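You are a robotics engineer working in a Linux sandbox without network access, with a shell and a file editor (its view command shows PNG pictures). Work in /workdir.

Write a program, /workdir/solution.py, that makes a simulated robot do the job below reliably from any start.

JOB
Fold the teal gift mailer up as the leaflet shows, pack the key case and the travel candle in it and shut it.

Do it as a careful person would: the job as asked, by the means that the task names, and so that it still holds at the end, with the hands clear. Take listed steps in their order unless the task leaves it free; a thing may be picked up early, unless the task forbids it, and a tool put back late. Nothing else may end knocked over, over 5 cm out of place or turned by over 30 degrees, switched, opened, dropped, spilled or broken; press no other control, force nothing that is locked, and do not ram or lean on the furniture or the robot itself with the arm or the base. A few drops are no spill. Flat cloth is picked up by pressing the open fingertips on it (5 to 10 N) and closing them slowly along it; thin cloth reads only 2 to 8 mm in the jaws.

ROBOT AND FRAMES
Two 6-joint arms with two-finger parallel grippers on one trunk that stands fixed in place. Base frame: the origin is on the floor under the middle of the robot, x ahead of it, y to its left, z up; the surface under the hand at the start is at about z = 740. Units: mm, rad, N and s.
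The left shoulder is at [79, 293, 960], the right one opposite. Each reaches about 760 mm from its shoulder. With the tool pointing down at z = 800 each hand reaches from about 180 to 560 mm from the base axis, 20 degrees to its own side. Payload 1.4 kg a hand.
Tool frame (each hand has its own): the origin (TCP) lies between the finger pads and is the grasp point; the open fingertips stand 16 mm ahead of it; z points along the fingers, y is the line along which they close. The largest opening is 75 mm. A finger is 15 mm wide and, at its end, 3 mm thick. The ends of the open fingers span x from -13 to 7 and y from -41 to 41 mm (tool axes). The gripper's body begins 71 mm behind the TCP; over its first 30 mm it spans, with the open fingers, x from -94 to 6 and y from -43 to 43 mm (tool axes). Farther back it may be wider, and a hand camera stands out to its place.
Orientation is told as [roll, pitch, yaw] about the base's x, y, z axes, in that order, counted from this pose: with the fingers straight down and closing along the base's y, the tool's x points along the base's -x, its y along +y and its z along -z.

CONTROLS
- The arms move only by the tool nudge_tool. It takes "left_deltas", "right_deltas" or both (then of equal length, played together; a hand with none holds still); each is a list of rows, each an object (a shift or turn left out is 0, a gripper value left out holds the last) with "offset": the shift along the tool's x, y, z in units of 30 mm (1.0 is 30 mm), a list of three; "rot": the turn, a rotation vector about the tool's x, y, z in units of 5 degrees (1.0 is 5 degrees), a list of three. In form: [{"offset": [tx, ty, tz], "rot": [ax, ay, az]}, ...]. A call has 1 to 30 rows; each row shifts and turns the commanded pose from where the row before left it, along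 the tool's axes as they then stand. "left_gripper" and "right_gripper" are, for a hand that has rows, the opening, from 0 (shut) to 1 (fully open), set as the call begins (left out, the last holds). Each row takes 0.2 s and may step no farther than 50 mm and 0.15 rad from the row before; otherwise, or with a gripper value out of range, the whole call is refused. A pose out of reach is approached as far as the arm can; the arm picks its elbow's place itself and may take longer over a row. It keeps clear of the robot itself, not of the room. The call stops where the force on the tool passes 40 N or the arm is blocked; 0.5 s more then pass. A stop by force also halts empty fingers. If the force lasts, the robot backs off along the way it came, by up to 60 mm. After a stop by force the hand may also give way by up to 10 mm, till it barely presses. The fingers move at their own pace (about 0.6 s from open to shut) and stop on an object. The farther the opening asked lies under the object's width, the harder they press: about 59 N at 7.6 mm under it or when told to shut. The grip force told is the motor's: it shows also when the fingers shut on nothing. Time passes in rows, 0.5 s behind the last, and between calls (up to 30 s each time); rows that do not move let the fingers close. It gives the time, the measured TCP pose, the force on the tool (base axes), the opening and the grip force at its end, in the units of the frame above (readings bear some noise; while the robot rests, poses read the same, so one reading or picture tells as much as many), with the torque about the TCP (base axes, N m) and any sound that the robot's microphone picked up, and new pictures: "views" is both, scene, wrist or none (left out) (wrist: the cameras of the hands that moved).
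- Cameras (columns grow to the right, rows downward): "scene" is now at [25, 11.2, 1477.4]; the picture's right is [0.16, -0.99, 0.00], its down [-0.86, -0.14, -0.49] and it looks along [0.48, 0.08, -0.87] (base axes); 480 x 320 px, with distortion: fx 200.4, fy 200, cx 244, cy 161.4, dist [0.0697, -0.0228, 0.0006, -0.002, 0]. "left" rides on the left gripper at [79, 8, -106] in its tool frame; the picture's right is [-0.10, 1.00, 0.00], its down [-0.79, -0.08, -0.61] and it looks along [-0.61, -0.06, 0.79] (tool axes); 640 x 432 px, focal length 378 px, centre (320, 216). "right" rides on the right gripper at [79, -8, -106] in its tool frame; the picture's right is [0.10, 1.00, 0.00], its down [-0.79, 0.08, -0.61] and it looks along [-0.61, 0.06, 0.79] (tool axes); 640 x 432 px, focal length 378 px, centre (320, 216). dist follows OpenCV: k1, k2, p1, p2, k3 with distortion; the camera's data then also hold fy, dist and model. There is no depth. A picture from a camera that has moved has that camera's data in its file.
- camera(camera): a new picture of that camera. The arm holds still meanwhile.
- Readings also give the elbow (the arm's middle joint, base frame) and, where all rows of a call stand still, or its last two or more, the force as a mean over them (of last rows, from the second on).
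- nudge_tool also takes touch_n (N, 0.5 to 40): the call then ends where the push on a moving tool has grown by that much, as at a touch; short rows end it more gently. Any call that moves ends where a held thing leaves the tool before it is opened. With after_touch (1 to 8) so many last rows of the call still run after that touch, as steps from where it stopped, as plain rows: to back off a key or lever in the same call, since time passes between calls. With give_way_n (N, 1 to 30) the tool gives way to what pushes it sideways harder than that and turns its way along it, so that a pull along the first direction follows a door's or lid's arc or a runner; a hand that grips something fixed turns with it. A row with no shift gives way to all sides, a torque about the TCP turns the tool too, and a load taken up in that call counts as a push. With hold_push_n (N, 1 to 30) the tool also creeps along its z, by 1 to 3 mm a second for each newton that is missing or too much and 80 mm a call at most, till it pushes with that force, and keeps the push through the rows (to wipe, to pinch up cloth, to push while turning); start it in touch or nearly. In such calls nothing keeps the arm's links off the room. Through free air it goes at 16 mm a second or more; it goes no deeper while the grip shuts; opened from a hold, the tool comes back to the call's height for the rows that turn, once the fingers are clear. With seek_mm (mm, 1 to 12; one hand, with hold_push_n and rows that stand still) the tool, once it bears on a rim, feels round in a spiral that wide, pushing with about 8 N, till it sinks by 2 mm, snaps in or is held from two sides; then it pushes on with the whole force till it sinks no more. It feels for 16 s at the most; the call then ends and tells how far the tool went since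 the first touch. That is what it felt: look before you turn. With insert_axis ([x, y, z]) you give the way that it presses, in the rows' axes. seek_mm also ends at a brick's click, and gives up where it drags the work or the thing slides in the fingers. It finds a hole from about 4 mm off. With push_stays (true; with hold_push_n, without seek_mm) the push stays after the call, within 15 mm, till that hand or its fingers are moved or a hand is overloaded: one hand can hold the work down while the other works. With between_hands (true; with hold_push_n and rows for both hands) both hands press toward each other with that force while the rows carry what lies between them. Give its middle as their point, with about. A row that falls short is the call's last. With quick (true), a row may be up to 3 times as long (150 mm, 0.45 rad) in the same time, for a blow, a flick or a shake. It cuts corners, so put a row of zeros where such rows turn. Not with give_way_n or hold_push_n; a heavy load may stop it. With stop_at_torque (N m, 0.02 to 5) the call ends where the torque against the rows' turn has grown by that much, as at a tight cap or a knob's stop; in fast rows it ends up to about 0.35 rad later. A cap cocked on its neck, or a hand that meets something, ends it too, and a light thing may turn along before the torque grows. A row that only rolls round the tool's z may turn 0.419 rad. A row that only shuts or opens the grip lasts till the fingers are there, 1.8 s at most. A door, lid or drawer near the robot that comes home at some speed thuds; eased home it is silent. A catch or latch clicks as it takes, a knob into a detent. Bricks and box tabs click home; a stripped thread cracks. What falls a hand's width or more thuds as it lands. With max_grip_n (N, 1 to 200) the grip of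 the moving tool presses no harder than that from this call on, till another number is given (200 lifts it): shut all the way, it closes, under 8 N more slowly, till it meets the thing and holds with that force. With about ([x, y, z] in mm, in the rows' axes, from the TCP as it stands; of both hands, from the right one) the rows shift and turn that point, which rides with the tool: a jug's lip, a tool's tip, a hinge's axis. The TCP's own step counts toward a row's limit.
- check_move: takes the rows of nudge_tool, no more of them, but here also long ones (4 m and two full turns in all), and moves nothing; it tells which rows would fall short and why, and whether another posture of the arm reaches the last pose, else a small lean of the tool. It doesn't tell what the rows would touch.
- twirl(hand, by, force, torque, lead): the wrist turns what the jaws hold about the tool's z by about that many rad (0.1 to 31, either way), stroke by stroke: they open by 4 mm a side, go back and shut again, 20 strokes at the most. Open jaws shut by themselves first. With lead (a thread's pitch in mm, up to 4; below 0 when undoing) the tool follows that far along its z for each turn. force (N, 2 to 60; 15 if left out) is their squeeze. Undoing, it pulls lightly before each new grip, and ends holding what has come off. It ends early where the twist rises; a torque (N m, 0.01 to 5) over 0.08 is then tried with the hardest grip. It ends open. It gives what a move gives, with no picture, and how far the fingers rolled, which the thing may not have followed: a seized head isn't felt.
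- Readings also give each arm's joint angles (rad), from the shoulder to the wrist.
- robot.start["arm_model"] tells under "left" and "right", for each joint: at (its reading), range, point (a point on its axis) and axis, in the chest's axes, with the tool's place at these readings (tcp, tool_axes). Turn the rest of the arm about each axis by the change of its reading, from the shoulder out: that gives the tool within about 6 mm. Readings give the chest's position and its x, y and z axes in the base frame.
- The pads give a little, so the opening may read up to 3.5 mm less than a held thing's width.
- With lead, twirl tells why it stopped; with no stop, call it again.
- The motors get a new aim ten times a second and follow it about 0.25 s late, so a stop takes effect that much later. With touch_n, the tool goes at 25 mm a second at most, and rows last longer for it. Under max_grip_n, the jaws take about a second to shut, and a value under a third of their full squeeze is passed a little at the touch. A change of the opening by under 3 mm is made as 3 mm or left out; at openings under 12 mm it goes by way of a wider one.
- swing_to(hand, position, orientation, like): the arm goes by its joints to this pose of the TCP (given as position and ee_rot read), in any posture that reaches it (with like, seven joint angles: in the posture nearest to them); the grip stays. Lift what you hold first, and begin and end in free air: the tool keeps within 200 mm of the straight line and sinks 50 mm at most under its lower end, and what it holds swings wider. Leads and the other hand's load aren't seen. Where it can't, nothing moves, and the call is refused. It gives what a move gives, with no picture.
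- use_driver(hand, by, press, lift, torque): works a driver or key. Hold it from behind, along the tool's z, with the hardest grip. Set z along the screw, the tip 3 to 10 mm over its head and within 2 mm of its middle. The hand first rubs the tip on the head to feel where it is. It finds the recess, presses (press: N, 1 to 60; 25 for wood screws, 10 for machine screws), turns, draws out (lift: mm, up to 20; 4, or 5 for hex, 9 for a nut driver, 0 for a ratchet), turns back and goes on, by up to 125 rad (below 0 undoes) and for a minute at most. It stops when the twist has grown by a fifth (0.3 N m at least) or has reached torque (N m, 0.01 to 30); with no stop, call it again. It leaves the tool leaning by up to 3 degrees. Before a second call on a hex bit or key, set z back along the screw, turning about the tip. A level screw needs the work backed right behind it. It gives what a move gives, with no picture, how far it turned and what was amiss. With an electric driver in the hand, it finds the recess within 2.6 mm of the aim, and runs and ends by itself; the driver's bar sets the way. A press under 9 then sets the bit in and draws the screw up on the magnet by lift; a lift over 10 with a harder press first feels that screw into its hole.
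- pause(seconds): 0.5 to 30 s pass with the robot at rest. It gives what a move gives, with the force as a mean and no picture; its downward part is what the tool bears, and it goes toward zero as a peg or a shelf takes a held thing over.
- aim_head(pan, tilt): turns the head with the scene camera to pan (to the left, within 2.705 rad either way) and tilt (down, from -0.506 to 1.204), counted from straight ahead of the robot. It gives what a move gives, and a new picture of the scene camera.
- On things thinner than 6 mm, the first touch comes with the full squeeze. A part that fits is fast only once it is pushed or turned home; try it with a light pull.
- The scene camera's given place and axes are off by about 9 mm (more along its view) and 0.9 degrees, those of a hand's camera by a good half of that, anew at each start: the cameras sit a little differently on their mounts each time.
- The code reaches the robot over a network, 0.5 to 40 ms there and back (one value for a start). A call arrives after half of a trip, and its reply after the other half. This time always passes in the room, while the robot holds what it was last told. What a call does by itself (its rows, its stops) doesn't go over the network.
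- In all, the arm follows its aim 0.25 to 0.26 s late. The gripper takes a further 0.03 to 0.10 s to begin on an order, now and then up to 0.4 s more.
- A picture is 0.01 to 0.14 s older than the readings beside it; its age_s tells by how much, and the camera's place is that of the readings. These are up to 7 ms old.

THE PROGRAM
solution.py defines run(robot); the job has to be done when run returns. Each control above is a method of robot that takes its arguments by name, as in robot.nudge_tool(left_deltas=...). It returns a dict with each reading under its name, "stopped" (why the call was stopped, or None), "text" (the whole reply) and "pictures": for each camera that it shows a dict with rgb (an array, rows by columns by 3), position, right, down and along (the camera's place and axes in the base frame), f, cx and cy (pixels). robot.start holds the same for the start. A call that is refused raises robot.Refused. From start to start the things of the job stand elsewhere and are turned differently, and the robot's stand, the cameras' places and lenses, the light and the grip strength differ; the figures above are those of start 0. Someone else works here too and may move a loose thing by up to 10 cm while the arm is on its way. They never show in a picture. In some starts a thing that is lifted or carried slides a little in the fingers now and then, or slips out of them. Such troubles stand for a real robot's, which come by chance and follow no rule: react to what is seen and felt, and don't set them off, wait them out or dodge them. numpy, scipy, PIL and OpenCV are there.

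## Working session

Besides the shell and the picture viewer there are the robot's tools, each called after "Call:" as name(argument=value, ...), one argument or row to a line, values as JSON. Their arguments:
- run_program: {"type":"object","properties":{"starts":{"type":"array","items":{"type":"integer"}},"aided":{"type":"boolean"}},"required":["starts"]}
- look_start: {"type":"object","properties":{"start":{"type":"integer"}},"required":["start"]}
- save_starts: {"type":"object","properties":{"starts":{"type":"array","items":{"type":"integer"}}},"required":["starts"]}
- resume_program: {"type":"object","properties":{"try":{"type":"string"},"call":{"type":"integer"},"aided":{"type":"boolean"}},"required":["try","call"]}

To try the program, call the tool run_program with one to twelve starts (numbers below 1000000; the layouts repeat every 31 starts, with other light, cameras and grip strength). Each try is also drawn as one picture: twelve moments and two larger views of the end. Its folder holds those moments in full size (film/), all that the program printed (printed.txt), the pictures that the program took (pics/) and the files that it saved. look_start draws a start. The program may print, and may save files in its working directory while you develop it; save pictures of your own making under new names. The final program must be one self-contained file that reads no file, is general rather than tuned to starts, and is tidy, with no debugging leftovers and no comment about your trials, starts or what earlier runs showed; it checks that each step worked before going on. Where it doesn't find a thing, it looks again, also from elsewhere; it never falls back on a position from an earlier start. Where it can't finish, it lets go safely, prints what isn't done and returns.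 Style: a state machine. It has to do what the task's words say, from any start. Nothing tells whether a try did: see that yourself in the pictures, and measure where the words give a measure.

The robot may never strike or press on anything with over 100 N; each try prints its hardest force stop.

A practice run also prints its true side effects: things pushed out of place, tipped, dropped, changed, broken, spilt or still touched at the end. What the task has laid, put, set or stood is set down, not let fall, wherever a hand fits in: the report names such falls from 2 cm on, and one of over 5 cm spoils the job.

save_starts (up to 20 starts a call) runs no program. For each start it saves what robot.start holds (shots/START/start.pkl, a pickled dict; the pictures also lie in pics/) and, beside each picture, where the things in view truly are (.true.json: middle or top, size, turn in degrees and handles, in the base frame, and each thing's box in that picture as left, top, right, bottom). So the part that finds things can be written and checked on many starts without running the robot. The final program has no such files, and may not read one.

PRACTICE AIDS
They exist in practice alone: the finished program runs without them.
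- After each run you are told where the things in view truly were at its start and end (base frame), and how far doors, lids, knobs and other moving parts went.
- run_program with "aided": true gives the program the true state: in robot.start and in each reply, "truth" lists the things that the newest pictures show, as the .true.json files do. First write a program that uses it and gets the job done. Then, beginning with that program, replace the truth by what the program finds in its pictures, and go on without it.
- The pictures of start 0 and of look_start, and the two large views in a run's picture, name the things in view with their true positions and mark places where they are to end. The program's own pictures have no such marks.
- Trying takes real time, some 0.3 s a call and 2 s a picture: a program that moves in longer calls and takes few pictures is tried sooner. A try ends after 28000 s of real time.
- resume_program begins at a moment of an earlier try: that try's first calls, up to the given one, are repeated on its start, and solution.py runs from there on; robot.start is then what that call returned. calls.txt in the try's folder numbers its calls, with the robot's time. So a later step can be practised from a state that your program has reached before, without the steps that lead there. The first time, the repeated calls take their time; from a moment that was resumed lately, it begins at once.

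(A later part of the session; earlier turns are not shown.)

```bash
cd /workdir; cat dev/lib_arm.py
```

```text
# ---------------------------------------------------------------- moving

class Failure(Exception):
    """A step did not work out."""


JOINT_LAG = np.radians([0.25, 0.7, 0.55, 0.35, 0.3, 0.35])    # how far friction keeps a joint behind its aim
JOINT_STIFFNESS = vec(80, 80, 80, 10, 10, 10) * 1000            # N mm a rad
NO_PUSH = np.zeros(3)


class Arm:
    """One arm: its readings, its calibration and the aim that it was last given."""

    def __init__(self, name, reply):
        self.name, self.side = name, SIDE[name]
        self.err = ERROR_MEAN.copy()
        self.mount = vec(79.47, 7.72 * self.side, -105.76), MOUNT_AXES[name]
        self.load = None
        self.way = np.zeros(6)
        self.lead = np.array([-JOINT_LAG, JOINT_LAG])
        self.update(reply)
        self.sent, self.q_goal = self.read, self.q
        self.goal = (*self.pose(), NO_PUSH)

    def update(self, reply):
        n = self.name
        self.read = vec(*reply[n + '_position']), Rotation.from_euler('xyz', reply[n + '_ee_rot']).as_matrix() @ DOWN
        self.q = arm_ik(n, *self.read)
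        self.width, self.force = reply[n + '_width'], vec(*reply[n + '_contact_force'])

    def pose(self):
        return true_pose(self.name, self.q, self.way, self.err)

    def tip(self):
        p, R = self.pose()
        return p + TIP * R[:, 2]

    def path(self, grip=None):
        return Path(self, grip)

    def camera_pose(self, q, way, err=None):
        p, R = true_pose(self.name, q, way, self.err if err is None else err)
        return p + R @ self.mount[0], R @ self.mount[1]

    def joints_for(self, pose):
        """The joint readings at which the tool truly has this pose."""
        p, R = pose[:2]
        for _ in range(3):
            at = true_pose(self.name, arm_ik(self.name, p, R), 0.0, self.err)
            p, R = p + pose[0] - at[0], pose[1] @ at[1].T @ R
        return arm_ik(self.name, p, R)

    def reaches(self, poses, margin=0.05):
        joints = np.array([self.joints_for(pose) for pose in poses])
        return bool((joints > JOINT_LOW + margin).all() and (joints < JOINT_HIGH - margin).all())

    def can(self, goals):
        """Whether the arm reaches these goals with ease and keeps its wrist and camera off the trunk."""
        for p, R, _ in goals:
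            wrist, camera = p + R @ (-44, 0, -166.3), p + R @ self.mount[0]
            if (wrist[2] < 985 and wrist[0] < 215) or (camera[2] < 910 and camera[0] < 212):
                return False
        return self.reaches(goals, 0.12)

    def jacobian(self, q):
        """How the fingertips move with each joint."""
        tips = [p + TIP * R[:, 2] for p, R in (arm_chain(self.name, q + 1e-4 * e)[-1] for e in np.eye(7, 6))]
        return (np.array(tips[:6]) - tips[6]) / 1e-4

    def lead_now(self):
        return (self.lead[0] * (1 - self.way) + self.lead[1] * (1 + self.way)) / 2 + BACKLASH * self.way

    def felt(self):
        """The force with which the fingertips push, from how far the joints lie behind their aims."""
        torque = (arm_ik(self.name, *self.sent) - self.q - self.lead.mean(0)) * JOINT_STIFFNESS
        doubt = JOINT_LAG * JOINT_STIFFNESS
        return np.linalg.lstsq(self.jacobian(self.q) / doubt[:, None], torque / doubt, rcond=None)[0]

    def aim(self, goal):
        """The pose to command next, so that the tool truly has the goal's pose and push."""
        q, push = self.joints_for(goal), goal[2]
        self.way = np.clip(self.way + (q - self.q_goal) / 0.004, -1, 1)
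        self.goal, self.q_goal = goal, q
        strain = self.jacobian(q) @ push / JOINT_STIFFNESS if push.any() else 0.0
        return arm_chain(self.name, q + self.lead_now() + strain)[-1]

    def row(self, aim):
        (p, R), self.sent = self.sent, aim
        return {'offset': (R.T @ (aim[0] - p) / 30).tolist(), 'rot': (turn_of(R.T @ aim[1]) / 5).tolist()}

    def learn_lag(self):
        """Corrects the lead of each joint that has come to rest off its goal in free air."""
        miss = self.q_goal + BACKLASH * self.way - self.q
        for j in np.flatnonzero(np.abs(miss) > 0.0006):
            if abs(self.way[j]) > 0.5:
                k = int(self.way[j] > 0)
                self.lead[k, j] = np.clip(self.lead[k, j] + miss[j], *np.sort((2 * k - 1) * vec(-1, 3.5) * JOINT_LAG[j]))
            self.way[j] = np.sign(miss[j])


def rows_between(a, b, step, turn_step):
    n = max(np.linalg.norm(b[0] - a[0]) / step, np.linalg.norm(turn_of(a[1].T @ b[1])) / turn_step)
    return max(1, int(np.ceil(n - 1e-6)))


class Path:
    """The goals (position, axes, push) of one arm, one a row, and the opening for its gripper."""

    def __init__(self, arm, grip):
        self.arm, self.grip, self.goals, self.end = arm, grip, [], arm.goal

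    def to(self, *goals, step=36.0, turn_step=6.5):
        for goal in goals:
            n = max(rows_between(self.end, goal, step, turn_step), int(np.ceil(np.linalg.norm(goal[2] - self.end[2]) / 5)))
            n *= not all(np.allclose(a, b) for a, b in zip(self.end, goal))
            self.goals += [blend(self.end, goal, (k + 1) / n) for k in range(n)]
            self.end = goal
        return self

    def shift(self, by, step=36.0):
        """Goes on by this much in the base frame, without pushing."""
        return self.to((self.end[0] + by, self.end[1], NO_PUSH), step=step)

    def over(self, goal, height):
        """Goes to the goal with the fingertips at least this high over the table on the way."""
        def raised(pose):
            return pose[0] + (0, 0, max(0.0, TABLE + height - (pose[0] + TIP * pose[1][:, 2])[2])), pose[1], NO_PUSH

        return self.to(raised(self.end), raised(goal), goal, step=44, turn_step=7.5)

    def push(self, force):
        return self.to((*self.end[:2], vec(*force)))

    def wait(self, rows):
        self.goals += [self.end] * rows
        return self


class Site:
    """A frame on the table for one arm: u runs ahead, w out to the arm's own side and z up."""

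    def __init__(self, arm, origin=(0, 0), heading=0.0):
        self.arm, self.heading = arm, heading
        self.origin, self.axes = vec(*origin[:2], TABLE), rot_z(heading) * (1, arm.side, 1)

    def goal(self, u, w, z, yaw=0.0, lean=0.0, roll=0.0, at=(0, 0), push=(0, 0, 0)):
        """The goal that has the fingertips' point at (toward the camera, outward) at this place.
        With yaw the hand's back turns outward, with roll the fingers point inward, with lean to its back."""
        s = self.arm.side
        R = rot_z(self.heading + s * yaw) @ rot_x(-s * roll) @ rot_y(-lean) @ DOWN
        return self.origin + self.axes @ vec(u, w, z) - R @ vec(at[0], s * at[1], TIP), R, self.axes @ vec(*push)

    def of(self, point):
        return (point - self.origin) @ self.axes

    def tip(self, at=(0, 0)):
        p, R = self.arm.pose()
        return self.of(p + R @ vec(at[0], self.arm.side * at[1], TIP))


class Body:
    """Both arms and the cameras."""

    def __init__(self, robot):
        self.robot = robot
        self.left, self.right = Arm('left', robot.start), Arm('right', robot.start)
        self.arms = (self.left, self.right)
        self.reply, self.clicks, self.head = robot.start, 0, None

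    def note(self, reply):
        self.reply = reply
        self.clicks += 'click' in str(reply.get('heard', ''))
        for arm in self.arms:
            arm.update(reply)
        return reply

    def play(self, *paths, **options):
        """Moves the arms along their paths together."""
        for path in paths:
            path.wait(max(1, *(len(p.goals) for p in paths)) - len(path.goals))
            if not path.arm.reaches(path.goals, 0.0):
                raise Failure('the %s hand does not reach %s' % (path.arm.name, np.round(path.end[0])))
        arms = [path.arm for path in paths]
        aims = [[arm.aim(goal) for arm, goal in zip(arms, goals)] for goals in zip(*(path.goals for path in paths))]
        grips = {path.arm.name + '_gripper': float(np.clip(path.grip / 75.0, 0, 1)) for path in paths if path.grip is not None}
        for _ in range(20):
            played = []
            while aims and len(played) < 30:
                last = played[-1] if played else [arm.sent for arm in arms]
                n = max(rows_between(a, b, 48, 8.3) for a, b in zip(last, aims[0]))
                played.append([blend(a, b, 1 / n) for a, b in zip(last, aims[0])] if n > 1 else aims.pop(0))
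            rows = {arm.name + '_deltas': [arm.row(aim) for aim in own] for arm, own in zip(arms, zip(*played))}
            reply = self.note(self.robot.nudge_tool(**rows, **grips, **options))
            why = reply['stopped'] or ''
            if 'left the tool' in why and not any(arm.load for arm in self.arms):
                idle = [arm for arm in self.arms if arm not in arms]
                aims = [row + [arm.sent for arm in idle] for row in played[int(re.search(r'row (\d+)', why)[1]) - 1:] + aims]
                arms = arms + idle
                for arm in arms:
                    arm.sent = arm.read
            elif why or 'out of reach' in reply['text']:
                for arm in self.arms:
                    self.restart(arm, 'now the measured' in why)
                raise Failure(why or re.search(r'.*out of reach.*', reply['text'])[0])
            if not aims:
                return
        raise Failure('the move is stopped again and again')

    def restart(self, arm, aim_is_known):
        """After a move that was cut short, makes the arm's aim and goal the pose in which it stands."""
        arm.sent, arm.q_goal, arm.goal = arm.read, arm.q, (*arm.pose(), NO_PUSH)
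        if not aim_is_known:
            position, orientation, joints = (self.reply[arm.name + key] for key in ('_position', '_ee_rot', '_joint angles'))
            self.note(self.robot.swing_to(hand=arm.name, position=position, orientation=orientation, like=joints))

    def settle(self, *arms, within=0.7, tries=3):
        """Corrects the aims till the tools, free of contact, rest at their goals."""
        for _ in range(tries):
            arms = [arm for arm in arms if np.linalg.norm(arm.tip() - arm.goal[0] - TIP * arm.goal[1][:, 2]) > within]
            if not arms:
                break
            for arm in arms:
                arm.learn_lag()
            self.play(*(arm.path() for arm in arms))

    def pause(self, seconds):
        self.note(self.robot.pause(seconds=seconds))

    def aim_head(self, pan, tilt):
        self.note(self.robot.aim_head(pan=pan, tilt=tilt))
        self.head = None

    def look(self, arm=None):
        view = View(self.robot.camera(camera=arm.name if arm else 'scene')['pictures'][arm.name if arm else 'scene'], arm)
        if self.head and not arm:
            view.pos, view.axes = self.head
        return view


# ---------------------------------------------------------------- calibration

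def calibrate(arms, series):
    """Fits the arms' errors to the camera poses seen over the flat blank. Each series of such sightings
    has the blank in one place, roughly known; the fitted places are returned."""
    n, floor = len(ERROR_MEAN), np.diag(vec(0.4, 0.4, 0.4, 0.12, 0.12, 0.12) ** 2)
    seen = [(k, view, pos, R, np.linalg.cholesky(np.linalg.inv(2 * np.linalg.inv(info + 1e-3 * np.eye(6)) + floor)).T)
            for k, (_, sightings) in enumerate(series) for view, (pos, R, info) in sightings]
    rough = np.array([place for place, _ in series])

    def residual(x):
        errs, places = dict(zip(arms, x[:2 * n].reshape(2, n))), x[2 * n:].reshape(-1, 3)
        r = [((places - rough) / (25, 25, 4)).ravel()] + [(e - ERROR_MEAN) / ERROR_SPREAD for e in errs.values()]
        for k, view, pos, R, weight in seen:
            (origin, axes), (p, A) = box_frame(places[k]), view.arm.camera_pose(view.q, view.way, errs[view.arm])
            r.append(weight @ np.r_[axes.T @ (p - origin) - pos, turn_of(axes.T @ A @ R.T)])
        return np.concatenate(r)

    fit = least_squares(residual, np.r_[arms[0].err, arms[1].err, rough.ravel()], loss='soft_l1', f_scale=3, max_nfev=8)
    for arm, err in zip(arms, fit.x[:2 * n].reshape(2, n)):
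        arm.err = err
        arm.goal = (*true_pose(arm.name, arm.q_goal, 0.0, err), arm.goal[2])
    return fit.x[2 * n:].reshape(-1, 3), np.sqrt(np.mean(fit.fun[rough.size + 2 * n:] ** 2))
```

```bash
cd /workdir; cat dev/lib_job.py
```

```text
# ---------------------------------------------------------------- the job



def crease_moment(angle, length):
    """About what it takes to fold a fresh crease this far, in N mm."""
    return length * np.interp(angle, (0, 20, 40, 90, 135), (0, 1.3, 1.7, 1.2, 0.9))


def tangent(angle, size):
    """A push along a rising fold's way, as (u, w, z)."""
    return (0, *polar(size, angle + 90))


class Job:
    def __init__(self, robot):
        self.body = Body(robot)
        self.left, self.right = self.arms = self.body.arms
        self.play = self.body.play
        self.place = None
        self.angles = dict.fromkeys(CREASES, 0.0)

    # ------------------------------------------------------------ common moves

    def site(self, arm):
        """The arm's frame at the middle of the floor, square to the mailer."""
        return Site(arm, self.place, wrap(self.place[2], 90))

    def lid_arm(self):
        """The arm on the lid's side while the lid points sideways."""
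        return self.left if abs(wrap(self.place[2])) < 90 else self.right

    def other(self, arm):
        return self.right if arm is self.left else self.left

    def on_panel(self, site, name, x, y, off=0.0, angles=()):
        """A point off a panel's outer face and the way into that face, both in the site's frame.
        x (counted to the panel's own side) and y tell where it lies in the flat blank."""
        (origin, axes), (R, t) = box_frame(self.place), panel_frames({**self.angles, **dict(angles)})[name]
        point = R @ vec(x * (name[1] if isinstance(name, tuple) else 1), y, -off) + t
        return site.of(origin + axes @ point), axes @ R[:, 2] @ site.axes

    def press(self, path, u, w, *turned, clear=12, force=20):
        """Adds to the path: comes down on the card from above and holds it."""
        site = self.site(path.arm)
        return path.to(site.goal(u, w, clear, *turned)).to(site.goal(u, w, 3, *turned), step=6).push((0, 0, -force))

    def lift_off(self, arm, height=12):
        return arm.path().push(NO_PUSH).shift((0, 0, height), step=12)

    def over_edge(self, path, u, edge, opening):
        corner = (-6.7, opening / 2)
        site = self.site(path.arm)
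        return path.to(site.goal(u, edge + 5, 25, -14, 0, 12, corner)).to(site.goal(u, edge + 5, 5, -14, 0, 12, corner), step=10)

    def get_under(self, arm, u, edge, opening, push):
        """Brings the outer finger under the flat card's edge. One corner of the fingertip pushes on the edge
        and lifts it by friction; the hand then rocks about that corner till the other one is underneath."""
        site, corner = self.site(arm), (-6.7, opening / 2)
        self.body.settle(arm)
        path = arm.path().to(site.goal(u, edge + 4, 0.5, -14, 0, 12, corner, (0, 0, -2)), step=2)
        path.to(site.goal(u, edge, 0.5, -14, 0, 12, corner, (0, -4, -3)), step=1).push(site.axes @ (0, -push, -3)).wait(2)
        for inward, z, yaw, lean, roll, share in ((0, 10, -14, 0, 12, 1), (0.6, 14, -14, 22, 14, 1), (1.4, 16, 8, 22, 30, 0.7),
                                                  (10, 16, 0, 15, 40, 0.2)):
            path.to(site.goal(u, edge - inward, z, yaw, lean, roll, corner, (0, -push * share, 0)), step=2.5, turn_step=3)
        self.play(path)
        self.trace('under', site.tip(corner))

    # ------------------------------------------------------------ steps

    def raise_front(self):
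        holder = self.lid_arm()
        arm = self.other(holder)
        site, u, opening = self.site(arm), -42, 22
        self.play(self.press(holder.path(0), u, 135, 0, 14, 10, force=25), self.over_edge(arm.path(opening), u, 110, opening))
        self.get_under(arm, u, 110, opening, 8)

        def on_wall(angle, push=0.0):
            return site.goal(u, *(polar(46, angle) + (51.5, 1.3)), 0, 15, 42, (0, opening / 2), tangent(angle, push))

        def sweep(start, end):
            return arm.path().to(*(on_wall(a, crease_moment(a, 170) / 46) for a in np.arange(start, end + 1, 8)), step=9)

        self.play(self.press(self.lift_off(holder, 17), u, -8, 0, 14, 25, clear=20), arm.path().to(on_wall(8), step=3))
        self.trace('held')
        self.play(sweep(14, 78).to(on_wall(55), on_wall(28), step=12))
        self.trace('half')
        self.play(self.press(self.lift_off(holder, 8), u, 33, 0, 14, 25))
        self.play(sweep(38, 142))
        self.angles['front'] = 83
        self.trace('over', site.tip((0, opening / 2)))
        self.body.pause(20)
        self.play(arm.path().to(*(on_wall(a) for a in np.linspace(135, 65, 8)), step=9).shift(site.axes @ (0, 15, 40)))
        self.trace('free')

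    def raise_back(self):
        arm = self.lid_arm()
        holder = self.other(arm)
        site, hold, u, opening = self.site(arm), self.site(holder), -30, 40
        self.play(self.lift_off(arm, 30).to(site.goal(u, 262, 30, -14, 0, 12)), holder.path(0).shift((0, 0, 50)))
        self.play(self.press(holder.path().to(hold.goal(u, -6, 100, 0, 14, 5)), u, -6, 0, 14, 5),
                  self.over_edge(arm.path(opening), u, 262.4, opening))
        self.get_under(arm, u, 262.4, opening, 6)

        def on_lid(angle, push=0.0):
            yaw = np.interp(angle, (80, 140), (0, -25))
            return site.goal(u, *(polar(192, angle) + (51.5, 1.3)), yaw, 10, 45, (0, opening / 2), tangent(angle, push))

        self.play(arm.path().to(on_lid(4), step=4).to(*(on_lid(a, 1.0) for a in np.linspace(8, 70, 12)), step=24)
                  .to(*(on_lid(a) for a in np.linspace(60, 25, 6)), step=30))
        self.trace('up')
        self.play(self.press(self.lift_off(holder, 65).to(hold.goal(-120, 0, 70, -45, 14, 0), hold.goal(-163, 15, 60, -90, 20, -15)), -166, 15, -90, 20, -17))
        self.trace('held')
        self.play(arm.path().to(*(on_lid(a, 1.0) for a in np.linspace(32, 146, 19)), step=24))
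        self.angles['back'] = 81
        self.trace('over', site.tip((0, opening / 2)))
        self.body.pause(20)
        self.play(arm.path().to(*(on_lid(a) for a in np.linspace(138, 72, 11)), step=24).shift(site.axes @ (0, 10, 50)))
        self.trace('free')

    def face_front(self):
        """Takes the front wall between the fingers and turns the mailer till that wall faces the robot."""
        arm = self.lid_arm()
        holder, start = self.other(arm), self.place.copy()
        self.play(self.lift_off(holder, 25).to(self.site(holder).goal(-170, 60, 110, -60, 14, 0), Site(holder).goal(300, 330, 100, -20)))
        site = self.site(arm)
        self.play(arm.path(40).to(site.goal(-50, 60, 245, 0, 35, 45), site.goal(-50, -58, 210, 0, 35, 30), site.goal(-30, -58, 80, 0, 25))
                  .to(site.goal(-30, -57, 28, 0, 25), step=14))
        self.play(arm.path(0).to(site.goal(-30, -51.5, 28, 0, 25), step=1.5).wait(4), max_grip_n=20)
        self.trace('pinched', arm.width)
        end = vec(*FRONT_ON, start[2] + wrap(-90 - start[2]))
        self.play(arm.path().to(*(Site(arm, p, site.heading + p[2] - start[2]).goal(-30, -51.5, 30, 0, 25)
                                  for p in np.linspace(start, end, 19)[1:]), step=15))
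        self.place = end
        self.play(arm.path(40).wait(2).shift((0, 0, 70), step=18), max_grip_n=200)
        self.trace('turned')

    def hold_floor(self, holder):
        site = self.site(holder)
        return self.press(holder.path(0).over(site.goal(-8, 24, 80, 0, 24, 10), 95), -8, 24, 0, 24, 10, force=14)

    def stand_by(self, arm, height=110):
        """The path that takes a hand up and out to its own side."""
        return arm.path().push(NO_PUSH).over(self.site(arm).goal(-50, 220, 130, 0, 20, 10), height)

    def ear_point(self, wall, angle, radius=38.0, height=10.0, off=4.0):
        """A point off the outer face of the ear at this angle, as (u, w, z)."""
        s = 1 if wall == 'back' else -1
        along, across = polar(1, self.angles[wall]), polar(1, self.angles[wall] + 90)
        out, inward = polar(radius, angle) + polar(off, angle - 90)
        u, z = (51.5, 1.3) + along * height + across * inward
        return s * u, 85 + out, z

    def fold_ear(self, arm, wall):
        site = self.site(arm)
        stages = np.array({'front': ((-18, 30, 30), (0, 30, 30), (45, 25, 30), (90, 20, 35), (EAR_OVER, 18, 38)),
                           'back': ((-18, 10, 45), (0, 10, 45), (45, 25, 45), (90, 35, 38), (EAR_OVER, 37, 35))}[wall], float)

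        def on_ear(angle, push=0.0):
            lean, roll = (np.interp(angle, stages[:, 0], column) for column in stages[:, 1:].T)
            point = vec(*self.ear_point(wall, angle))
            return site.goal(*point, 0, lean, roll, push=push * unit(self.ear_point(wall, angle + 1) - point))

        start = on_ear(-18)
        self.play(arm.path(0).over((start[0] + site.axes @ (0, 45, 25), *start[1:]), 70).to(start, step=18)
                  .to(*(on_ear(a, crease_moment(a, 53) / 38) for a in np.linspace(-9, EAR_OVER, 16)), step=9))
        self.trace(wall + ' ear over', site.tip())
        self.body.pause(5)
        self.angles[wall + ' ear', -arm.side] = 86
        self.play(arm.path().to(*(on_ear(a) for a in np.linspace(EAR_OVER - 12, 60, 6)), step=12).shift(site.axes @ (0, 45, 30)))
        self.trace('free')

    def hold_lid(self, holder):
        """Pinches the lid's edge from the side and stands the back wall upright with it."""
        site, lean = self.site(holder), 62

        def on_lid(angle, out=0.0, push=0.0):
            u, z = polar(103, angle) + (51.5, 1.3)
            return site.goal(u, 67 + out, z, -90, lean, 90 - angle, push=(0, 0, -push))

        now = self.angles['back']
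        self.play(holder.path(60).over(on_lid(now, 100), 100).to(on_lid(now), step=24))
        self.trace('round lid')
        self.play(holder.path(0).wait(5), max_grip_n=35)
        self.trace('pinched', holder.width)
        self.play(holder.path().to(on_lid(91), step=6).to(on_lid(91, 0, 6)))
        self.angles['back'] = 91
        self.trace('lid held', site.tip())

    def nudge_front(self, arm):
        site = self.site(arm)
        self.play(arm.path(0).over(site.goal(-90, 50, 48, 0, 25, 10), 110).to(site.goal(-60, 50, 48, 0, 25, 10), step=6).wait(2))
        self.trace('nudged', site.tip())
        self.play(arm.path().to(site.goal(-76, 50, 48, 0, 25, 10), step=4).shift((-10, 0, 60)))
        self.angles['front'] = 82
        self.trace('free')

    def on_flap(self, arm, angle, finger, push=0.0, radius=106):
        return self.site(arm).goal(-26, *(polar(radius, angle) + (88.2, 1.3)), 0, 25, 38, (0, finger), tangent(angle, push))

    def raise_side(self, arm):
        site, opening = self.site(arm), 40
        self.play(self.over_edge(arm.path(opening), -26, 210.4, opening))
        self.get_under(arm, -26, 210.4, opening, 6)
        self.play(arm.path().to(self.on_flap(arm, 6, opening / 2), step=4)
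                  .to(*(self.on_flap(arm, a, opening / 2, 1.2) for a in np.linspace(12, 80, 10)), step=18))
        self.trace('upright')
        self.play(arm.path().to(*(self.on_flap(arm, a, opening / 2) for a in np.linspace(68, 32, 4)), step=24).shift(site.axes @ (0, 15, 35)))
        self.angles['outer', -arm.side] = 37
        self.trace('let go')

    def roll_side(self, arm):
        site, opening = self.site(arm), 60
        inner = -opening / 2 - 2.5
        self.play(arm.path(opening).over(self.on_flap(arm, 20, inner, 0, 145), 125).to(self.on_flap(arm, 24, inner), step=15))
        self.angles['outer', -arm.side] = 90
        self.play(arm.path().to(*(self.on_flap(arm, a, inner, 1.2) for a in np.linspace(32, 90, 8)), step=16))
        self.trace('upright')
        for angles in (np.linspace(100, 135, 5), np.linspace(145, 180, 5)):
            self.play(arm.path().to(*(site.goal(-11, *(polar(np.interp(a, (90, 180), (46, 38)), a) + (83, 61)), 0, 30,
                                                np.interp(a, (90, 180), (38, 0)), (0, -opening / 2 - 1), tangent(a, 3.5)) for a in angles), step=8))
            self.trace('rolled', site.tip((0, -opening / 2)))
        self.angles.update({('top', -arm.side): 90, ('inner', -arm.side): 30})
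        self.play(arm.path().to(site.goal(-11, 105, 48, 0, 30, 0, (0, opening / 2), (0, 0, -3)), step=5))
        self.trace('down', site.tip((0, -opening / 2)))
        self.seat_tab(arm)

    def seat_tab(self, arm):
        """Draws the inner wall against the outer one, stroking it down so that its tab drops into the slot."""
        site = self.site(arm)

        def astride(opening, z, roll=0.0, clear=0.0, push=0.0):
            return site.goal(-10, 89.5 + clear + (60 - z) * np.tan(np.radians(roll)), z, 0, 30, -roll, (0, opening / 2), (0, 0, -push))

        for opening, z, push in ((48, 38, 2), (42, 27, 2), (32, 23, 0), (17, 25, -1)):
            self.play(arm.path(opening).to(astride(opening, z, 0, 1.5, push), step=4).wait(1))
            self.trace('closing', site.tip((0, -opening / 2)), arm.width)
        clicks = self.body.clicks
        for roll, push in ((7, -1), (11, 3), (14, 6), (17, 8), (20, 8), (12, 9), (19, 10)):
            self.play(arm.path().to(astride(17, 25, roll, 0, push), turn_step=1.2))
            self.trace('roll', roll, site.tip((0, -opening / 2)), arm.width)
            if self.body.clicks > clicks:
                break
        self.angles.update({('top', -arm.side): 80, ('inner', -arm.side): 99})
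        self.play(arm.path(44).to(site.goal(-10, 85, 25, 0, 30, 0)).wait(2).shift((0, 0, 60), step=24))
        self.trace('out')

    def release_lid(self, holder):
        self.play(holder.path(50).push(NO_PUSH), max_grip_n=200)
        self.trace('open')
        self.play(holder.path().shift(self.site(holder).axes @ (0, 130, 10)))
        self.trace('away')

    def press_side(self, arm):
        site = self.site(arm)
        self.play(arm.path(0).over(site.goal(-8, 84, 70, -60, 15, 0), 80).to(site.goal(-8, 84, 63, -60, 15, 0), step=3).push((0, 0, -10)).wait(2))
        self.trace('pressed', site.tip())
        self.play(self.lift_off(arm, 20))

    def hold_wall(self, holder):
        """Pinches the finished side wall and presses the box on the table."""
        site = self.site(holder)
        self.play(holder.path(36).over(site.goal(-30, 85, 72, 0, 55, 0), 85).to(site.goal(-15, 85, 49, 0, 55, 0), step=14))
        self.play(holder.path(0).wait(3), max_grip_n=45)
        self.play(holder.path().push((0, 0, -15)))
        self.trace('wall held', site.tip(), holder.width)

    def slide_box(self, holder, to, push=0.0):
        """Slides the box by the wall that the holder pinches."""
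        self.place = vec(*to, -90)
        site = self.site(holder)
        self.play(holder.path().push(NO_PUSH).to(site.goal(-15, 85, 50, 0, 55, 0), step=14).push((0, 0, -push)))

    def release_wall(self, holder):
        self.play(holder.path().push(NO_PUSH))
        self.play(holder.path(36), max_grip_n=200)
        self.play(holder.path().shift(self.site(holder).axes @ (-30, 0, 40)))

    def fold_tuck(self, arm):
        """Pinches the tuck flap from the side and turns it about its crease."""
        site = self.site(arm)

        def on_tuck(lid, tuck, out=0.0, push=0.0):
            u, z = (51.5, 60.2) + polar(99.9, 90 + lid) + polar(34, 90 + lid + tuck)
            return site.goal(u, 52 + out, z, -90, np.interp(lid + tuck, (0, 80), (72, 86)), -lid - tuck, push=(push, 0, 0))

        lid, tuck = self.angles['lid'], self.angles['tuck']
        self.play(arm.path(40).over(on_tuck(lid, tuck, 60), 170).to(on_tuck(lid, tuck), step=20))
        self.play(arm.path(0).wait(3), max_grip_n=45)
        self.trace('tuck held', site.tip(), arm.width)
        for part in np.array_split(np.linspace(tuck, 110, 16)[1:], 3):
            self.play(arm.path().to(*(on_tuck(lid - a / 11, a, 0, a / 85 + crease_moment(a, 144) / 100) for a in part), turn_step=7.5))
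            self.angles.update(lid=lid - part[-1] / 11, tuck=part[-1])
            self.trace('tuck over', site.tip())
        self.body.pause(4)
        self.angles.update(lid=lid, tuck=56)
        self.play(arm.path().to(*(on_tuck(lid - 10 * (1 - t), 110 - 54 * t) for t in np.linspace(0, 1, 9))))
        self.play(arm.path(24), max_grip_n=200)
        self.play(arm.path().to(on_tuck(lid, 56, 80)))
        self.trace('free')

    def fold_wing(self, arm):
        """Sweeps a wing flat against the lid, first with the flat of the fingers on its edge, then with their tips."""
        site, wing, rest = self.site(arm), ('wing', -arm.side), self.angles['lid']
        # wing, how far the lid gives, fingertips' place on the wing (out, up, off), yaw, lean, roll
        stages = np.array(((-25, 0, 28, 148, 10, -85, 58, 0), (0, 0, 28, 148, 10, -75, 58, 0), (25, 9, 28, 148, 10, -50, 58, 0),
                           (55, 8, 30, 150, 9, -22, 58, 0), (90, 2, 36, 156, 4, -15, 58, 8), (130, -5, 36, 156, 4, -12, 60, 25),
                           (WING_OVER, -9, 36, 156, 4, -10, 62, 32)), float)

        def on_wing(angle, push=0.0):
            lid, out, up, off, *turned = (np.interp(angle, stages[:, 0], column) for column in stages[:, 1:].T)
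            point, inward = self.on_panel(site, wing, 76.9 + out, up, off, {wing: angle, 'lid': rest + lid})
            return site.goal(*point, *turned, push=push * inward)

        start = on_wing(-25)
        self.play(arm.path(0).over((start[0] + site.axes @ (0, 50, 10), *start[1:]), 120).to(start, step=25))
        for angles in np.array_split(np.linspace(-12, WING_OVER, 20), 5):
            self.play(arm.path().to(*(on_wing(a, crease_moment(a, 90) / 42) for a in angles), step=9))
            self.angles[wing] = angles[-1]

        self.body.pause(2)
        self.angles[wing] = 93
        self.play(arm.path().to(*(on_wing(a) for a in np.linspace(WING_OVER - 14, 75, 7)), step=12).shift(site.axes @ (-30, 40, 20)))
        self.trace('free')

    def shut_lid(self, arm):
        """One finger presses the tuck flap down, which folds the lid and keeps the box on the table. Both fingers
        then draw the flap in behind the front wall, and the other one presses the lid home."""
        site = self.site(arm)

        def faces(lid, tuck):
            """The fingertips' places on the outer faces of lid and tuck flap, as (u, z)."""
            crease = vec(51.5, 60.2) + polar(99.9, 90 + lid)
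            return crease - polar(18, 90 + lid) + polar(1.3, lid), crease + polar(40, 90 + lid + tuck) + polar(1.3, lid + tuck)

        def finger(point, across, roll, push=0.0):
            return site.goal(point[0], 10, point[1], -90, np.interp(roll, (-60, -25), (44, 55)), roll, (6.5, across), (0, 0, -push))

        def beak(lid, tuck):
            a, b = faces(lid, tuck)
            opening = np.linalg.norm(a - b)
            return opening, finger(a, opening / 2, np.degrees(np.arctan2(b[1] - a[1], a[0] - b[0])), np.interp(lid, (20, 60), (4.5, 2.5)))

        lid, tuck = self.angles['lid'], self.angles['tuck']
        self.play(arm.path(54).over(finger(faces(lid, tuck)[1] + (-5, 18), -27, 18), 205))
        self.body.settle(arm)
        self.trace('over tuck', site.tip((6.5, -27)))
        for a, b, push in ((lid, tuck, 0), (lid + 1, 75, 1), (lid + 2, 92, 2.5), (lid + 2, 108, 3.5)):
            self.play(arm.path().to(finger(faces(a, b)[1], -27, np.interp(b, (75, 108), (18, 8)), push), step=5))
            self.angles.update(lid=a, tuck=b)
            self.trace('down', a, b, site.tip((6.5, -27)), faces(a, b)[1])
        for lid, tuck in ((4, 116), (14, 116), (25, 116), (35, 116), (45, 116), (55, 116), (64, 116)):
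            opening, goal = beak(lid, tuck)
            self.play(arm.path(opening).to(goal, step=5, turn_step=4))
            self.angles.update(lid=lid, tuck=tuck)
            self.trace('beak', lid, tuck, site.tip((6.5, opening / 2)), faces(lid, tuck)[0], arm.width)
        self.play(arm.path().to(finger(faces(67, 0)[0], opening / 2, -20, 3), turn_step=5))
        self.angles.update(lid=67, tuck=103)
        self.trace('tuck let go', site.tip((6.5, opening / 2)))
        self.play(arm.path().to(*(finger(faces(a, 0)[0], opening / 2, np.interp(a, (67, 85), (-20, 10)), 3) for a in (74, 82, 90)), step=4))
        self.angles.update(lid=90, tuck=90)
        self.trace('shut', site.tip((6.5, opening / 2)))
        self.play(arm.path().push((0, 0, -8)).wait(2))
        self.trace('pressed', site.tip((6.5, opening / 2)))

    def pick(self, arm, item, heading):
        site = Site(arm, item.at, heading)

        def grasp(z):
            return site.goal(item.grip_at, 0, z, 0, 30)

        self.play(arm.path(75).over(grasp(45), 90))
        self.body.settle(arm)
        self.play(arm.path().to(grasp(6), step=10))
        self.play(arm.path(0).wait(3), max_grip_n=30)
        self.trace('gripped', site.tip(), arm.width)
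        self.play(arm.path().to(grasp(30), step=10))

    def put_in(self, arm, item):
        site = self.site(arm)

        def held(z, push=0.0):
            return site.goal(-3, 28, z, 0, 30, push=(0, 0, -push))

        self.play(arm.path().over(held(80), 90))
        self.body.settle(arm)
        self.trace('over box', site.tip())
        self.play(arm.path().to(held(14), step=10).to(held(8.6, 2), step=3))
        self.trace('down', site.tip(), arm.width)
        self.play(arm.path(item.width + 6).push(NO_PUSH).wait(2), max_grip_n=200)
        self.play(arm.path().to(held(85), step=12))
        self.trace('packed')


WING_OVER = 172
EAR_OVER = 143
FRONT_ON = (420, 0)
```

```bash
cd /workdir; cat dev/lib_see.py; cat dev/lib_fit.py
```

```text
# ---------------------------------------------------------------- pictures

class View:
    """A picture with its camera. Hand cameras are placed by the arm's calibration."""

    def __init__(self, picture, arm=None):
        self.rgb = picture['rgb']
        self.f = vec(picture['f'], picture.get('fy', picture['f']))
        self.centre = vec(picture['cx'], picture['cy'])
        self.dist = np.array(picture.get('dist', np.zeros(5)), float)
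        self.arm = arm
        self.pos = np.array(picture['position'], float)
        self.axes = np.stack([picture['right'], picture['down'], picture['along']], 1)
        if arm:
            self.q, self.way, self.width = arm.q.copy(), arm.way.copy(), arm.width
            self.pos, self.axes = arm.camera_pose(self.q, self.way)
        image = self.rgb.astype(np.float32)
        bright = image.reshape(-1, 3)[::7]
        bright = bright[bright[:, 0] >= np.percentile(bright[:, 0], 93)].mean(0)
        self.image = image / bright
        self.grey = self.image.mean(-1)
        self.teal = (self.image[..., 1] + self.image[..., 2]) / 2 - self.image[..., 0]
        self.hue = self.teal / (self.grey + 0.03)

    def project(self, points, pos=None, axes=None):
        local = (points - (self.pos if pos is None else pos)) @ (self.axes if axes is None else axes)
        uv = local[..., :2] / np.maximum(local[..., 2:], 5.0)
        if self.dist.any():
            r2 = np.minimum((uv ** 2).sum(-1, keepdims=True), 3.5)
            uv = uv * (1 + r2 * (self.dist[0] + r2 * self.dist[1]))
        return uv * self.f + self.centre

    def sample(self, layer, uv):
        return map_coordinates(layer, [uv[..., 1], uv[..., 0]], order=1, cval=np.nan)

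    def top_view(self, layer, grid):
        """The layer as it lies on a grid of points in the room; NaN outside the picture."""
        uv = self.project(grid).astype(np.float32)
        return cv2.remap(layer, uv[..., 0], uv[..., 1], cv2.INTER_LINEAR, borderValue=(np.nan,) * 3)


def plane_grid(centre, half, step, z):
    line = np.arange(-half, half + 0.1, step)
    x, y = np.meshgrid(centre[0] + line, centre[1] + line)
    return np.stack([x, y, np.full_like(x, z)], -1)


def image_normals(view, points, tangents, pos, axes):
    uv = view.project(points, pos, axes)
    t = unit(view.project(points + 0.1 * tangents, pos, axes) - uv)
    return uv, np.c_[-t[:, 1], t[:, 0]]


def find_steps(view, layer, uv, normals, radius):
    """Along each normal: where the layer rises most, by how much, and the point's offsets."""
    s = np.arange(-radius - 2, radius + 2.1, 0.5)
    values = view.sample(layer, uv[:, None] + normals[:, None] * s[:, None])
    rise = np.nan_to_num(values[:, 4:] - values[:, :-4])
    k = rise.argmax(1)
    inside = (k > 0) & (k < rise.shape[1] - 1)
    k, i = np.clip(k, 1, rise.shape[1] - 2), np.arange(len(k))
    a, b, c = rise[i, k - 1], rise[i, k], rise[i, k + 1]
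    offset = s[k + 2] + 0.25 * np.clip((c - a) / (2 * b - a - c + 1e-9), -1, 1)
    return uv + normals * offset[:, None], b * inside


def robust_step(residual, size, scale, spread, so_far):
    """One damped Gauss-Newton step; gives the step, the information matrix and the residuals."""
    r = residual(np.zeros(size))
    J = np.stack([(residual(0.01 * e) - r) / 0.01 for e in np.eye(size)], 1)
    step = np.zeros(size)
    for _ in range(4):
        w = 1 / (scale ** 2 + (r + J @ step) ** 2)
        info = (J.T * w) @ J
        step = np.linalg.solve(info + np.diag(spread ** -2.0), -(J.T * w) @ r - so_far / spread ** 2)
    return step, info, r + J @ step


def fit_mount(hand, views):
    """Where the camera sits on the hand, from the fingers' outline. None if they don't show clearly."""
    nominal = vec(79.47, 7.72 * SIDE[hand], -105.76)
    x, spread = np.zeros(6), vec(4, 4, 4, 0.5, 0.5, 0.5)

    def mount(x):
        return nominal + x[:3], turn(x[3:]) @ MOUNT_AXES[hand]

    for radius in (45, 35, 25, 15, 8, 4, 3, 3):
        found = []
        for view in views:
            points, tangents = [], []
            for s in (1, -1):
                edge = (FINGER_EDGE + (0, view.width / 2, 0)) * (1, s, 1)
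                for a, b, n in zip(edge[:-1], edge[1:], (0, 14, 10, 2, 6, 14)):
                    points += [a + (b - a) * (k + 1) / (n + 1) for k in range(n)]
                    tangents += [s * unit(b - a)] * n
            points = np.array(points)
            uv, normals = image_normals(view, points, np.array(tangents), *mount(x))
            at, rise = find_steps(view, view.image[..., 1], uv, normals, radius)
            good = (rise > 0.1) & (view.sample(view.image[..., 1], at - 2 * normals) < 0.42)
            found.append((view, points[good], normals[good], at[good]))
        step, _, r = robust_step(lambda d: np.concatenate(
            [((v.project(p, *mount(x + d)) - at) * n).sum(1) for v, p, n, at in found]), 6, radius / 4, spread, x)
        x = x + step
    return mount(x) if (np.abs(r) < 1).sum() > 55 * len(views) else None


def blank_mask(step, half, yaw):
    mask = np.zeros((2 * half + 1,) * 2, np.uint8)
    for _, _, _, outline in PANELS.values():
        cv2.fillPoly(mask, [np.round((outline @ rot_z(yaw)[:2, :2].T / step + half) * 8).astype(np.int32)], 1, shift=3)
    return mask


def search_blank(view, centre, within, yaws, step=4.0):
    """The flat blank's (x, y, yaw) near centre that fits the picture best, and the share of it in view."""
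    half = int(290 / step)
    grid = plane_grid(centre, half * step + step * np.ceil(within / step), step, TABLE + CARD)
    hue, grey = view.top_view(view.hue, grid), view.top_view(view.grey, grid)
    teal = hue > 0.4
    vote = teal.astype(np.float32) - ((hue < 0.2) & (grey > 0.55))
    best = None
    for yaw in yaws:
        mask = blank_mask(step, half, yaw)
        rim = cv2.dilate(mask, np.ones((7, 7), np.uint8)) - mask
        _, score, _, (i, j) = cv2.minMaxLoc(cv2.matchTemplate(vote, mask.astype(np.float32) - rim, cv2.TM_CCORR))
        if best is None or score > best[0]:
            seen = (teal[j:j + len(mask), i:i + len(mask)] * mask).sum() / mask.sum()
            best = (score, vec(*grid[j + half, i + half, :2], yaw), seen)
    return best[1], best[2]


def blank_rim():
    """Points on the flat blank's rim that have open table beside them, with the rim's direction."""
    mask, points, tangents = blank_mask(0.5, 600, 0), [], []
    for _, _, _, outline in PANELS.values():
        for a, b in zip(outline, np.roll(outline, -1, 0)):
            length, t = np.linalg.norm(b - a), unit(b - a)
            for d in np.arange(1.5, length - 1.4, 2.5):
                beside = np.round((a + t * d + np.outer((1.5, 5), (t[1], -t[0]))) * 2 + 600).astype(int)
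                if not mask[beside[:, 1], beside[:, 0]].any() and not (abs(a[0]) > 210 and abs(a[1] + t[1] * d) < 12):
                    points.append((*(a + t * d), CARD))
                    tangents.append((*t, 0))
    return np.array(points), np.array(tangents)


RIM = blank_rim()


def camera_over_blank(view, place):
    """The camera's pose in the flat blank's frame and its information matrix, or None."""
    origin, axes = box_frame(place)
    pos, R = axes.T @ (view.pos - origin), axes.T @ view.axes
    x, spread = np.zeros(6), vec(25, 25, 15, 5, 5, 5) if view.arm else vec(12, 12, 12, 1.2, 1.2, 1.2)
    level = np.percentile(view.teal[view.hue > 0.4], 60) if (view.hue > 0.4).sum() > 500 else 1.0
    for radius in (24, 16, 10, 6, 4, 3, 3) if view.arm else (6, 4, 3, 2, 2):
        uv, normals = image_normals(view, *RIM, pos + x[:3], turn(x[3:]) @ R)
        at, rise = find_steps(view, -view.teal, uv, normals, radius)
        good = (rise > 0.35 * level) & (view.sample(view.hue, at - min(radius, 3) * normals) > 0.35) \
            & (view.sample(view.grey, at + min(radius, 5) * normals) > 0.45)
        if good.sum() < 40:
            return None
        step, info, r = robust_step(lambda d: ((view.project(RIM[0][good], pos + (x + d)[:3], turn((x + d)[3:]) @ R)
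                                                - at[good]) * normals[good]).sum(1), 6, radius / 4, spread, x)
        x = x + step
    if (np.abs(r) < 1).sum() < max(50, 0.7 * len(r)):
        return None
    return pos + x[:3], turn(x[3:]) @ R, info


class Item:
    """A thing to pack: its outline, the part of it that bears a print, and where it was seen last."""

    def __init__(self, name, outline, printed, height, warmth, yaws):
        self.name, self.height, self.warmth, self.yaws = name, height, warmth, yaws
        self.outline, self.printed = np.array(outline, float), np.array(printed, float)
        self.width = np.ptp(self.outline[:, 1])
        self.round = len(yaws) == 1
        self.place = None


def make_items():
    circle, square = np.array([polar(1, a) for a in range(0, 360, 15)]), np.array([(1, 1), (-1, 1), (-1, -1), (1, -1)])
    return [Item('travel candle', 24.5 * circle, 21 * circle, 18, 0.16, [0.0]),
            Item('key case', square * (37.5, 22.5), square * (29, 13), 17, 0.038, np.arange(-90.0, 90, 6))]


def table_like(view, grid):
    """On this grid: how much warmer in colour than the table each point is, and which points are bright enough to tell."""
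    image = view.top_view(view.image, grid)
    grey = image.mean(-1)
    warmth = (image[..., 0] - image[..., 2]) / (grey + 0.03)
    usable = (grey > 0.22) & (view.top_view(view.hue, grid) < 0.2)
    plain = usable & (grey > 0.6) & (np.abs(warmth) < 0.12)
    return warmth - (np.median(warmth[plain]) if plain.any() else 0.0), usable & ((grey > 0.4) | (warmth > 0.07))


def over_surroundings(layer, usable, step):
    """What is left of the layer when its patches wider than an item, such as shadows, are taken away."""
    def blurred(values, size):
        weight = cv2.GaussianBlur(usable.astype(np.float32), (0, 0), size / step)
        return cv2.GaussianBlur(np.where(usable, values, 0).astype(np.float32), (0, 0), size / step) / (weight + 1e-4)

    smooth = np.where(usable, blurred(layer, 3), blurred(np.minimum(layer, 0.06), 12))
    disc = cv2.getStructuringElement(cv2.MORPH_ELLIPSE, (2 * int(36 / step) + 1,) * 2)
    return layer - cv2.morphologyEx(smooth, cv2.MORPH_OPEN, disc)


def search_item(view, item, centre, within, step, yaws=None, but=()):
    """The item's (x, y, yaw) near centre that fits the picture best, and how well (1 at best)."""
    half = int(70 / step)
    grid = plane_grid(centre, half * step + step * np.ceil(within / step), step, TABLE + item.height)
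    warmth, usable = table_like(view, grid)
    vote = np.where(usable, np.clip(over_surroundings(warmth, usable, step) / item.warmth - 1, -0.6, 0.6) / 0.6, 0).astype(np.float32)
    for place in but:
        vote[np.linalg.norm(grid[..., :2] - place[:2], axis=-1) < 42] = 0
    foot = (view.pos[:2] - centre[:2]) * item.height / (view.pos[2] - TABLE)

    def filled(points):
        corners = cv2.convexHull(np.round((points / step + half) * 8).astype(np.int32))
        return cv2.fillConvexPoly(np.zeros((2 * half + 1,) * 2, np.float32), corners, 1, shift=3)

    best = None
    for yaw in item.yaws if yaws is None else yaws:
        top, printed = (points @ rot_z(yaw)[:2, :2].T for points in (item.outline, item.printed))
        whole = filled(np.r_[top, top + foot])
        inside, rim = whole - filled(printed), cv2.dilate(whole, np.ones((2 * int(9 / step) + 1,) * 2)) - whole
        scores = cv2.matchTemplate(vote, inside / inside.sum() - rim / rim.sum(), cv2.TM_CCORR) / 2
        _, score, _, (i, j) = cv2.minMaxLoc(scores)
        if best is None or score > best[1]:
            best = vec(*grid[j + half, i + half, :2], yaw), score
    return best


def find_item(view, item, centre, within, but=()):
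    """Searches coarsely, then finely round the best place."""
    place, _ = search_item(view, item, vec(*centre[:2]), within, 3.0, but=but)
    place, _ = search_item(view, item, place, 15, 1.5, but=but)
    return search_item(view, item, place, 4, 0.6, None if item.round else place[2] + np.arange(-6, 6.1, 1.5), but)


def free_table(view):
    """A grid over the table and which of its points show the bare top."""
    grid = plane_grid((500, 0), 640, 8.0, TABLE)
    warmth, usable = table_like(view, grid)
    return grid[..., :2], usable & (np.abs(warmth) < 0.045) & (view.top_view(view.grey, grid) > 0.55)


def near_edge(view):
    """How far ahead the table begins."""
    grid, bare = free_table(view)
    bare = cv2.morphologyEx(bare.astype(np.uint8), cv2.MORPH_OPEN, np.ones((5, 5), np.uint8)) * (grid[..., 0] > 100)
    return np.percentile(grid[0, bare[np.abs(grid[:, 0, 1]) < 350].argmax(1), 0][bare[np.abs(grid[:, 0, 1]) < 350].any(1)], 20)


def rim_points(outline):
    """Points along an outline, 3 mm apart, with its direction there."""
    sides = [(a + unit(b - a) * d, unit(b - a)) for a, b in zip(outline, np.roll(outline, -1, 0))
             for d in np.arange(2.0, np.linalg.norm(b - a) - 1.9, 3.0)]
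    return tuple(np.c_[np.array(column), np.zeros(len(sides))] for column in zip(*sides))


RIMS = {name: rim_points(panel[3]) for name, panel in PANELS.items()}


class Shape:
    """Where the mailer is and how far each of its creases is folded."""

    def __init__(self, place, angles=None):
        self.place, self.angles = np.array(place, float), dict(angles or dict.fromkeys(CREASES, 0.0))

    def changed(self, by):
        """A copy, changed by (x, y, yaw) and then by one number for each crease."""
        return Shape(self.place + by[:3], {name: self.angles[name] + d for name, d in zip(CREASES, by[3:])})

    def faces(self, eye):
        """For each panel the frame of its face that is turned to the eye, and 1 if that is its inner face, else -1."""
        origin, axes = box_frame(self.place)
        frames = {name: (axes @ R, origin + axes @ t) for name, (R, t) in panel_frames(self.angles).items()}
        return {name: (R, t + CARD * R[:, 2], 1) if R[:, 2] @ (eye - t) > CARD / 2 else (R, t, -1) for name, (R, t) in frames.items()}

    def mask(self, view, scale=1):
        mask = np.zeros(np.array(view.grey.shape) * scale, np.uint8)
        for name, (R, t, _) in self.faces(view.pos).items():
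            uv = (view.project(PANELS[name][3] @ R[:, :2].T + t) + 0.5) * scale - 0.5
            cv2.fillPoly(mask, [np.round(np.clip(uv, -3000, 3000) * 8).astype(np.int32)], 1, shift=3)
        return mask


def coarse_fit(view, shape, loose):
    """Shifts the mailer and tries all angles for the loose creases, till it covers the teal in the picture."""
    vote = (view.hue > 0.3).astype(np.float32) - ((view.hue < 0.22) & (view.grey > 0.4))
    vote = cv2.resize(vote, None, fx=2, fy=2)
    steps = np.eye(3 + len(CREASES))

    def best(changes):
        shapes = [shape.changed(change) for change in changes]
        return max(zip(shapes, changes), key=lambda pair: vote[pair[0].mask(view, 2) > 0].sum() - 0.4 * np.abs(pair[1][3:]).sum())[0]

    for size in (36, 24, 24, 12, 12, 6, 6, 3, 3):
        shape = best([0 * steps[0]] + [s * size * step for s in (1, -1) for step in steps[:3] * vec(1, 1, 0.4)[:, None]])
        if size in (12, 3):
            for name in loose:
                shape = best([(a - shape.angles[name]) * steps[3 + CREASES.index(name)] for a in np.r_[shape.angles[name], 0:121:6]])
    return shape


def fine_fit(view, shape, loose):
    """Fits the mailer's outline to the edges between teal and table. Gives the shape and the share of its outline found."""
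    spread = np.r_[6, 6, 3, [10 if name in loose else 2.5 if shape.angles[name] > 10 else 0.7 for name in CREASES]]
    x = np.zeros(len(spread))
    for radius in (4, 3, 2, 2):
        now = shape.changed(x)
        mask, found, count = now.mask(view, 2).astype(np.float32), [], 0
        for name, (R, t, side) in now.faces(view.pos).items():
            uv, normals = image_normals(view, RIMS[name][0] @ R.T + t, side * RIMS[name][1] @ R.T, view.pos, view.axes)
            covered = [view.sample(mask, (uv + d * normals) * 2 + 0.5) for d in (-2, -1, 1.2, 2.5)]
            at, rise = find_steps(view, -view.teal, uv, normals, radius)
            rim = (covered[0] + covered[1] > 1.8) & (covered[2] + covered[3] < 0.2) & (view.sample(view.grey, uv + 3 * normals) > 0.35)
            good = rim & (rise > 0.05) & (view.sample(view.hue, at - 2 * normals) > 0.25)
            found.append((name, RIMS[name][0][good], normals[good], at[good]))
            count += rim.sum()

        def residual(d):
            faces = shape.changed(x + d).faces(view.pos)
            return np.concatenate([((view.project(p @ faces[name][0].T + faces[name][1]) - at) * n).sum(1) for name, p, n, at in found])

        step, _, r = robust_step(residual, len(x), radius / 4, spread, x)
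        x = x + step
    return shape.changed(x), (np.abs(r) < 0.7).sum() / max(count, 60)
```

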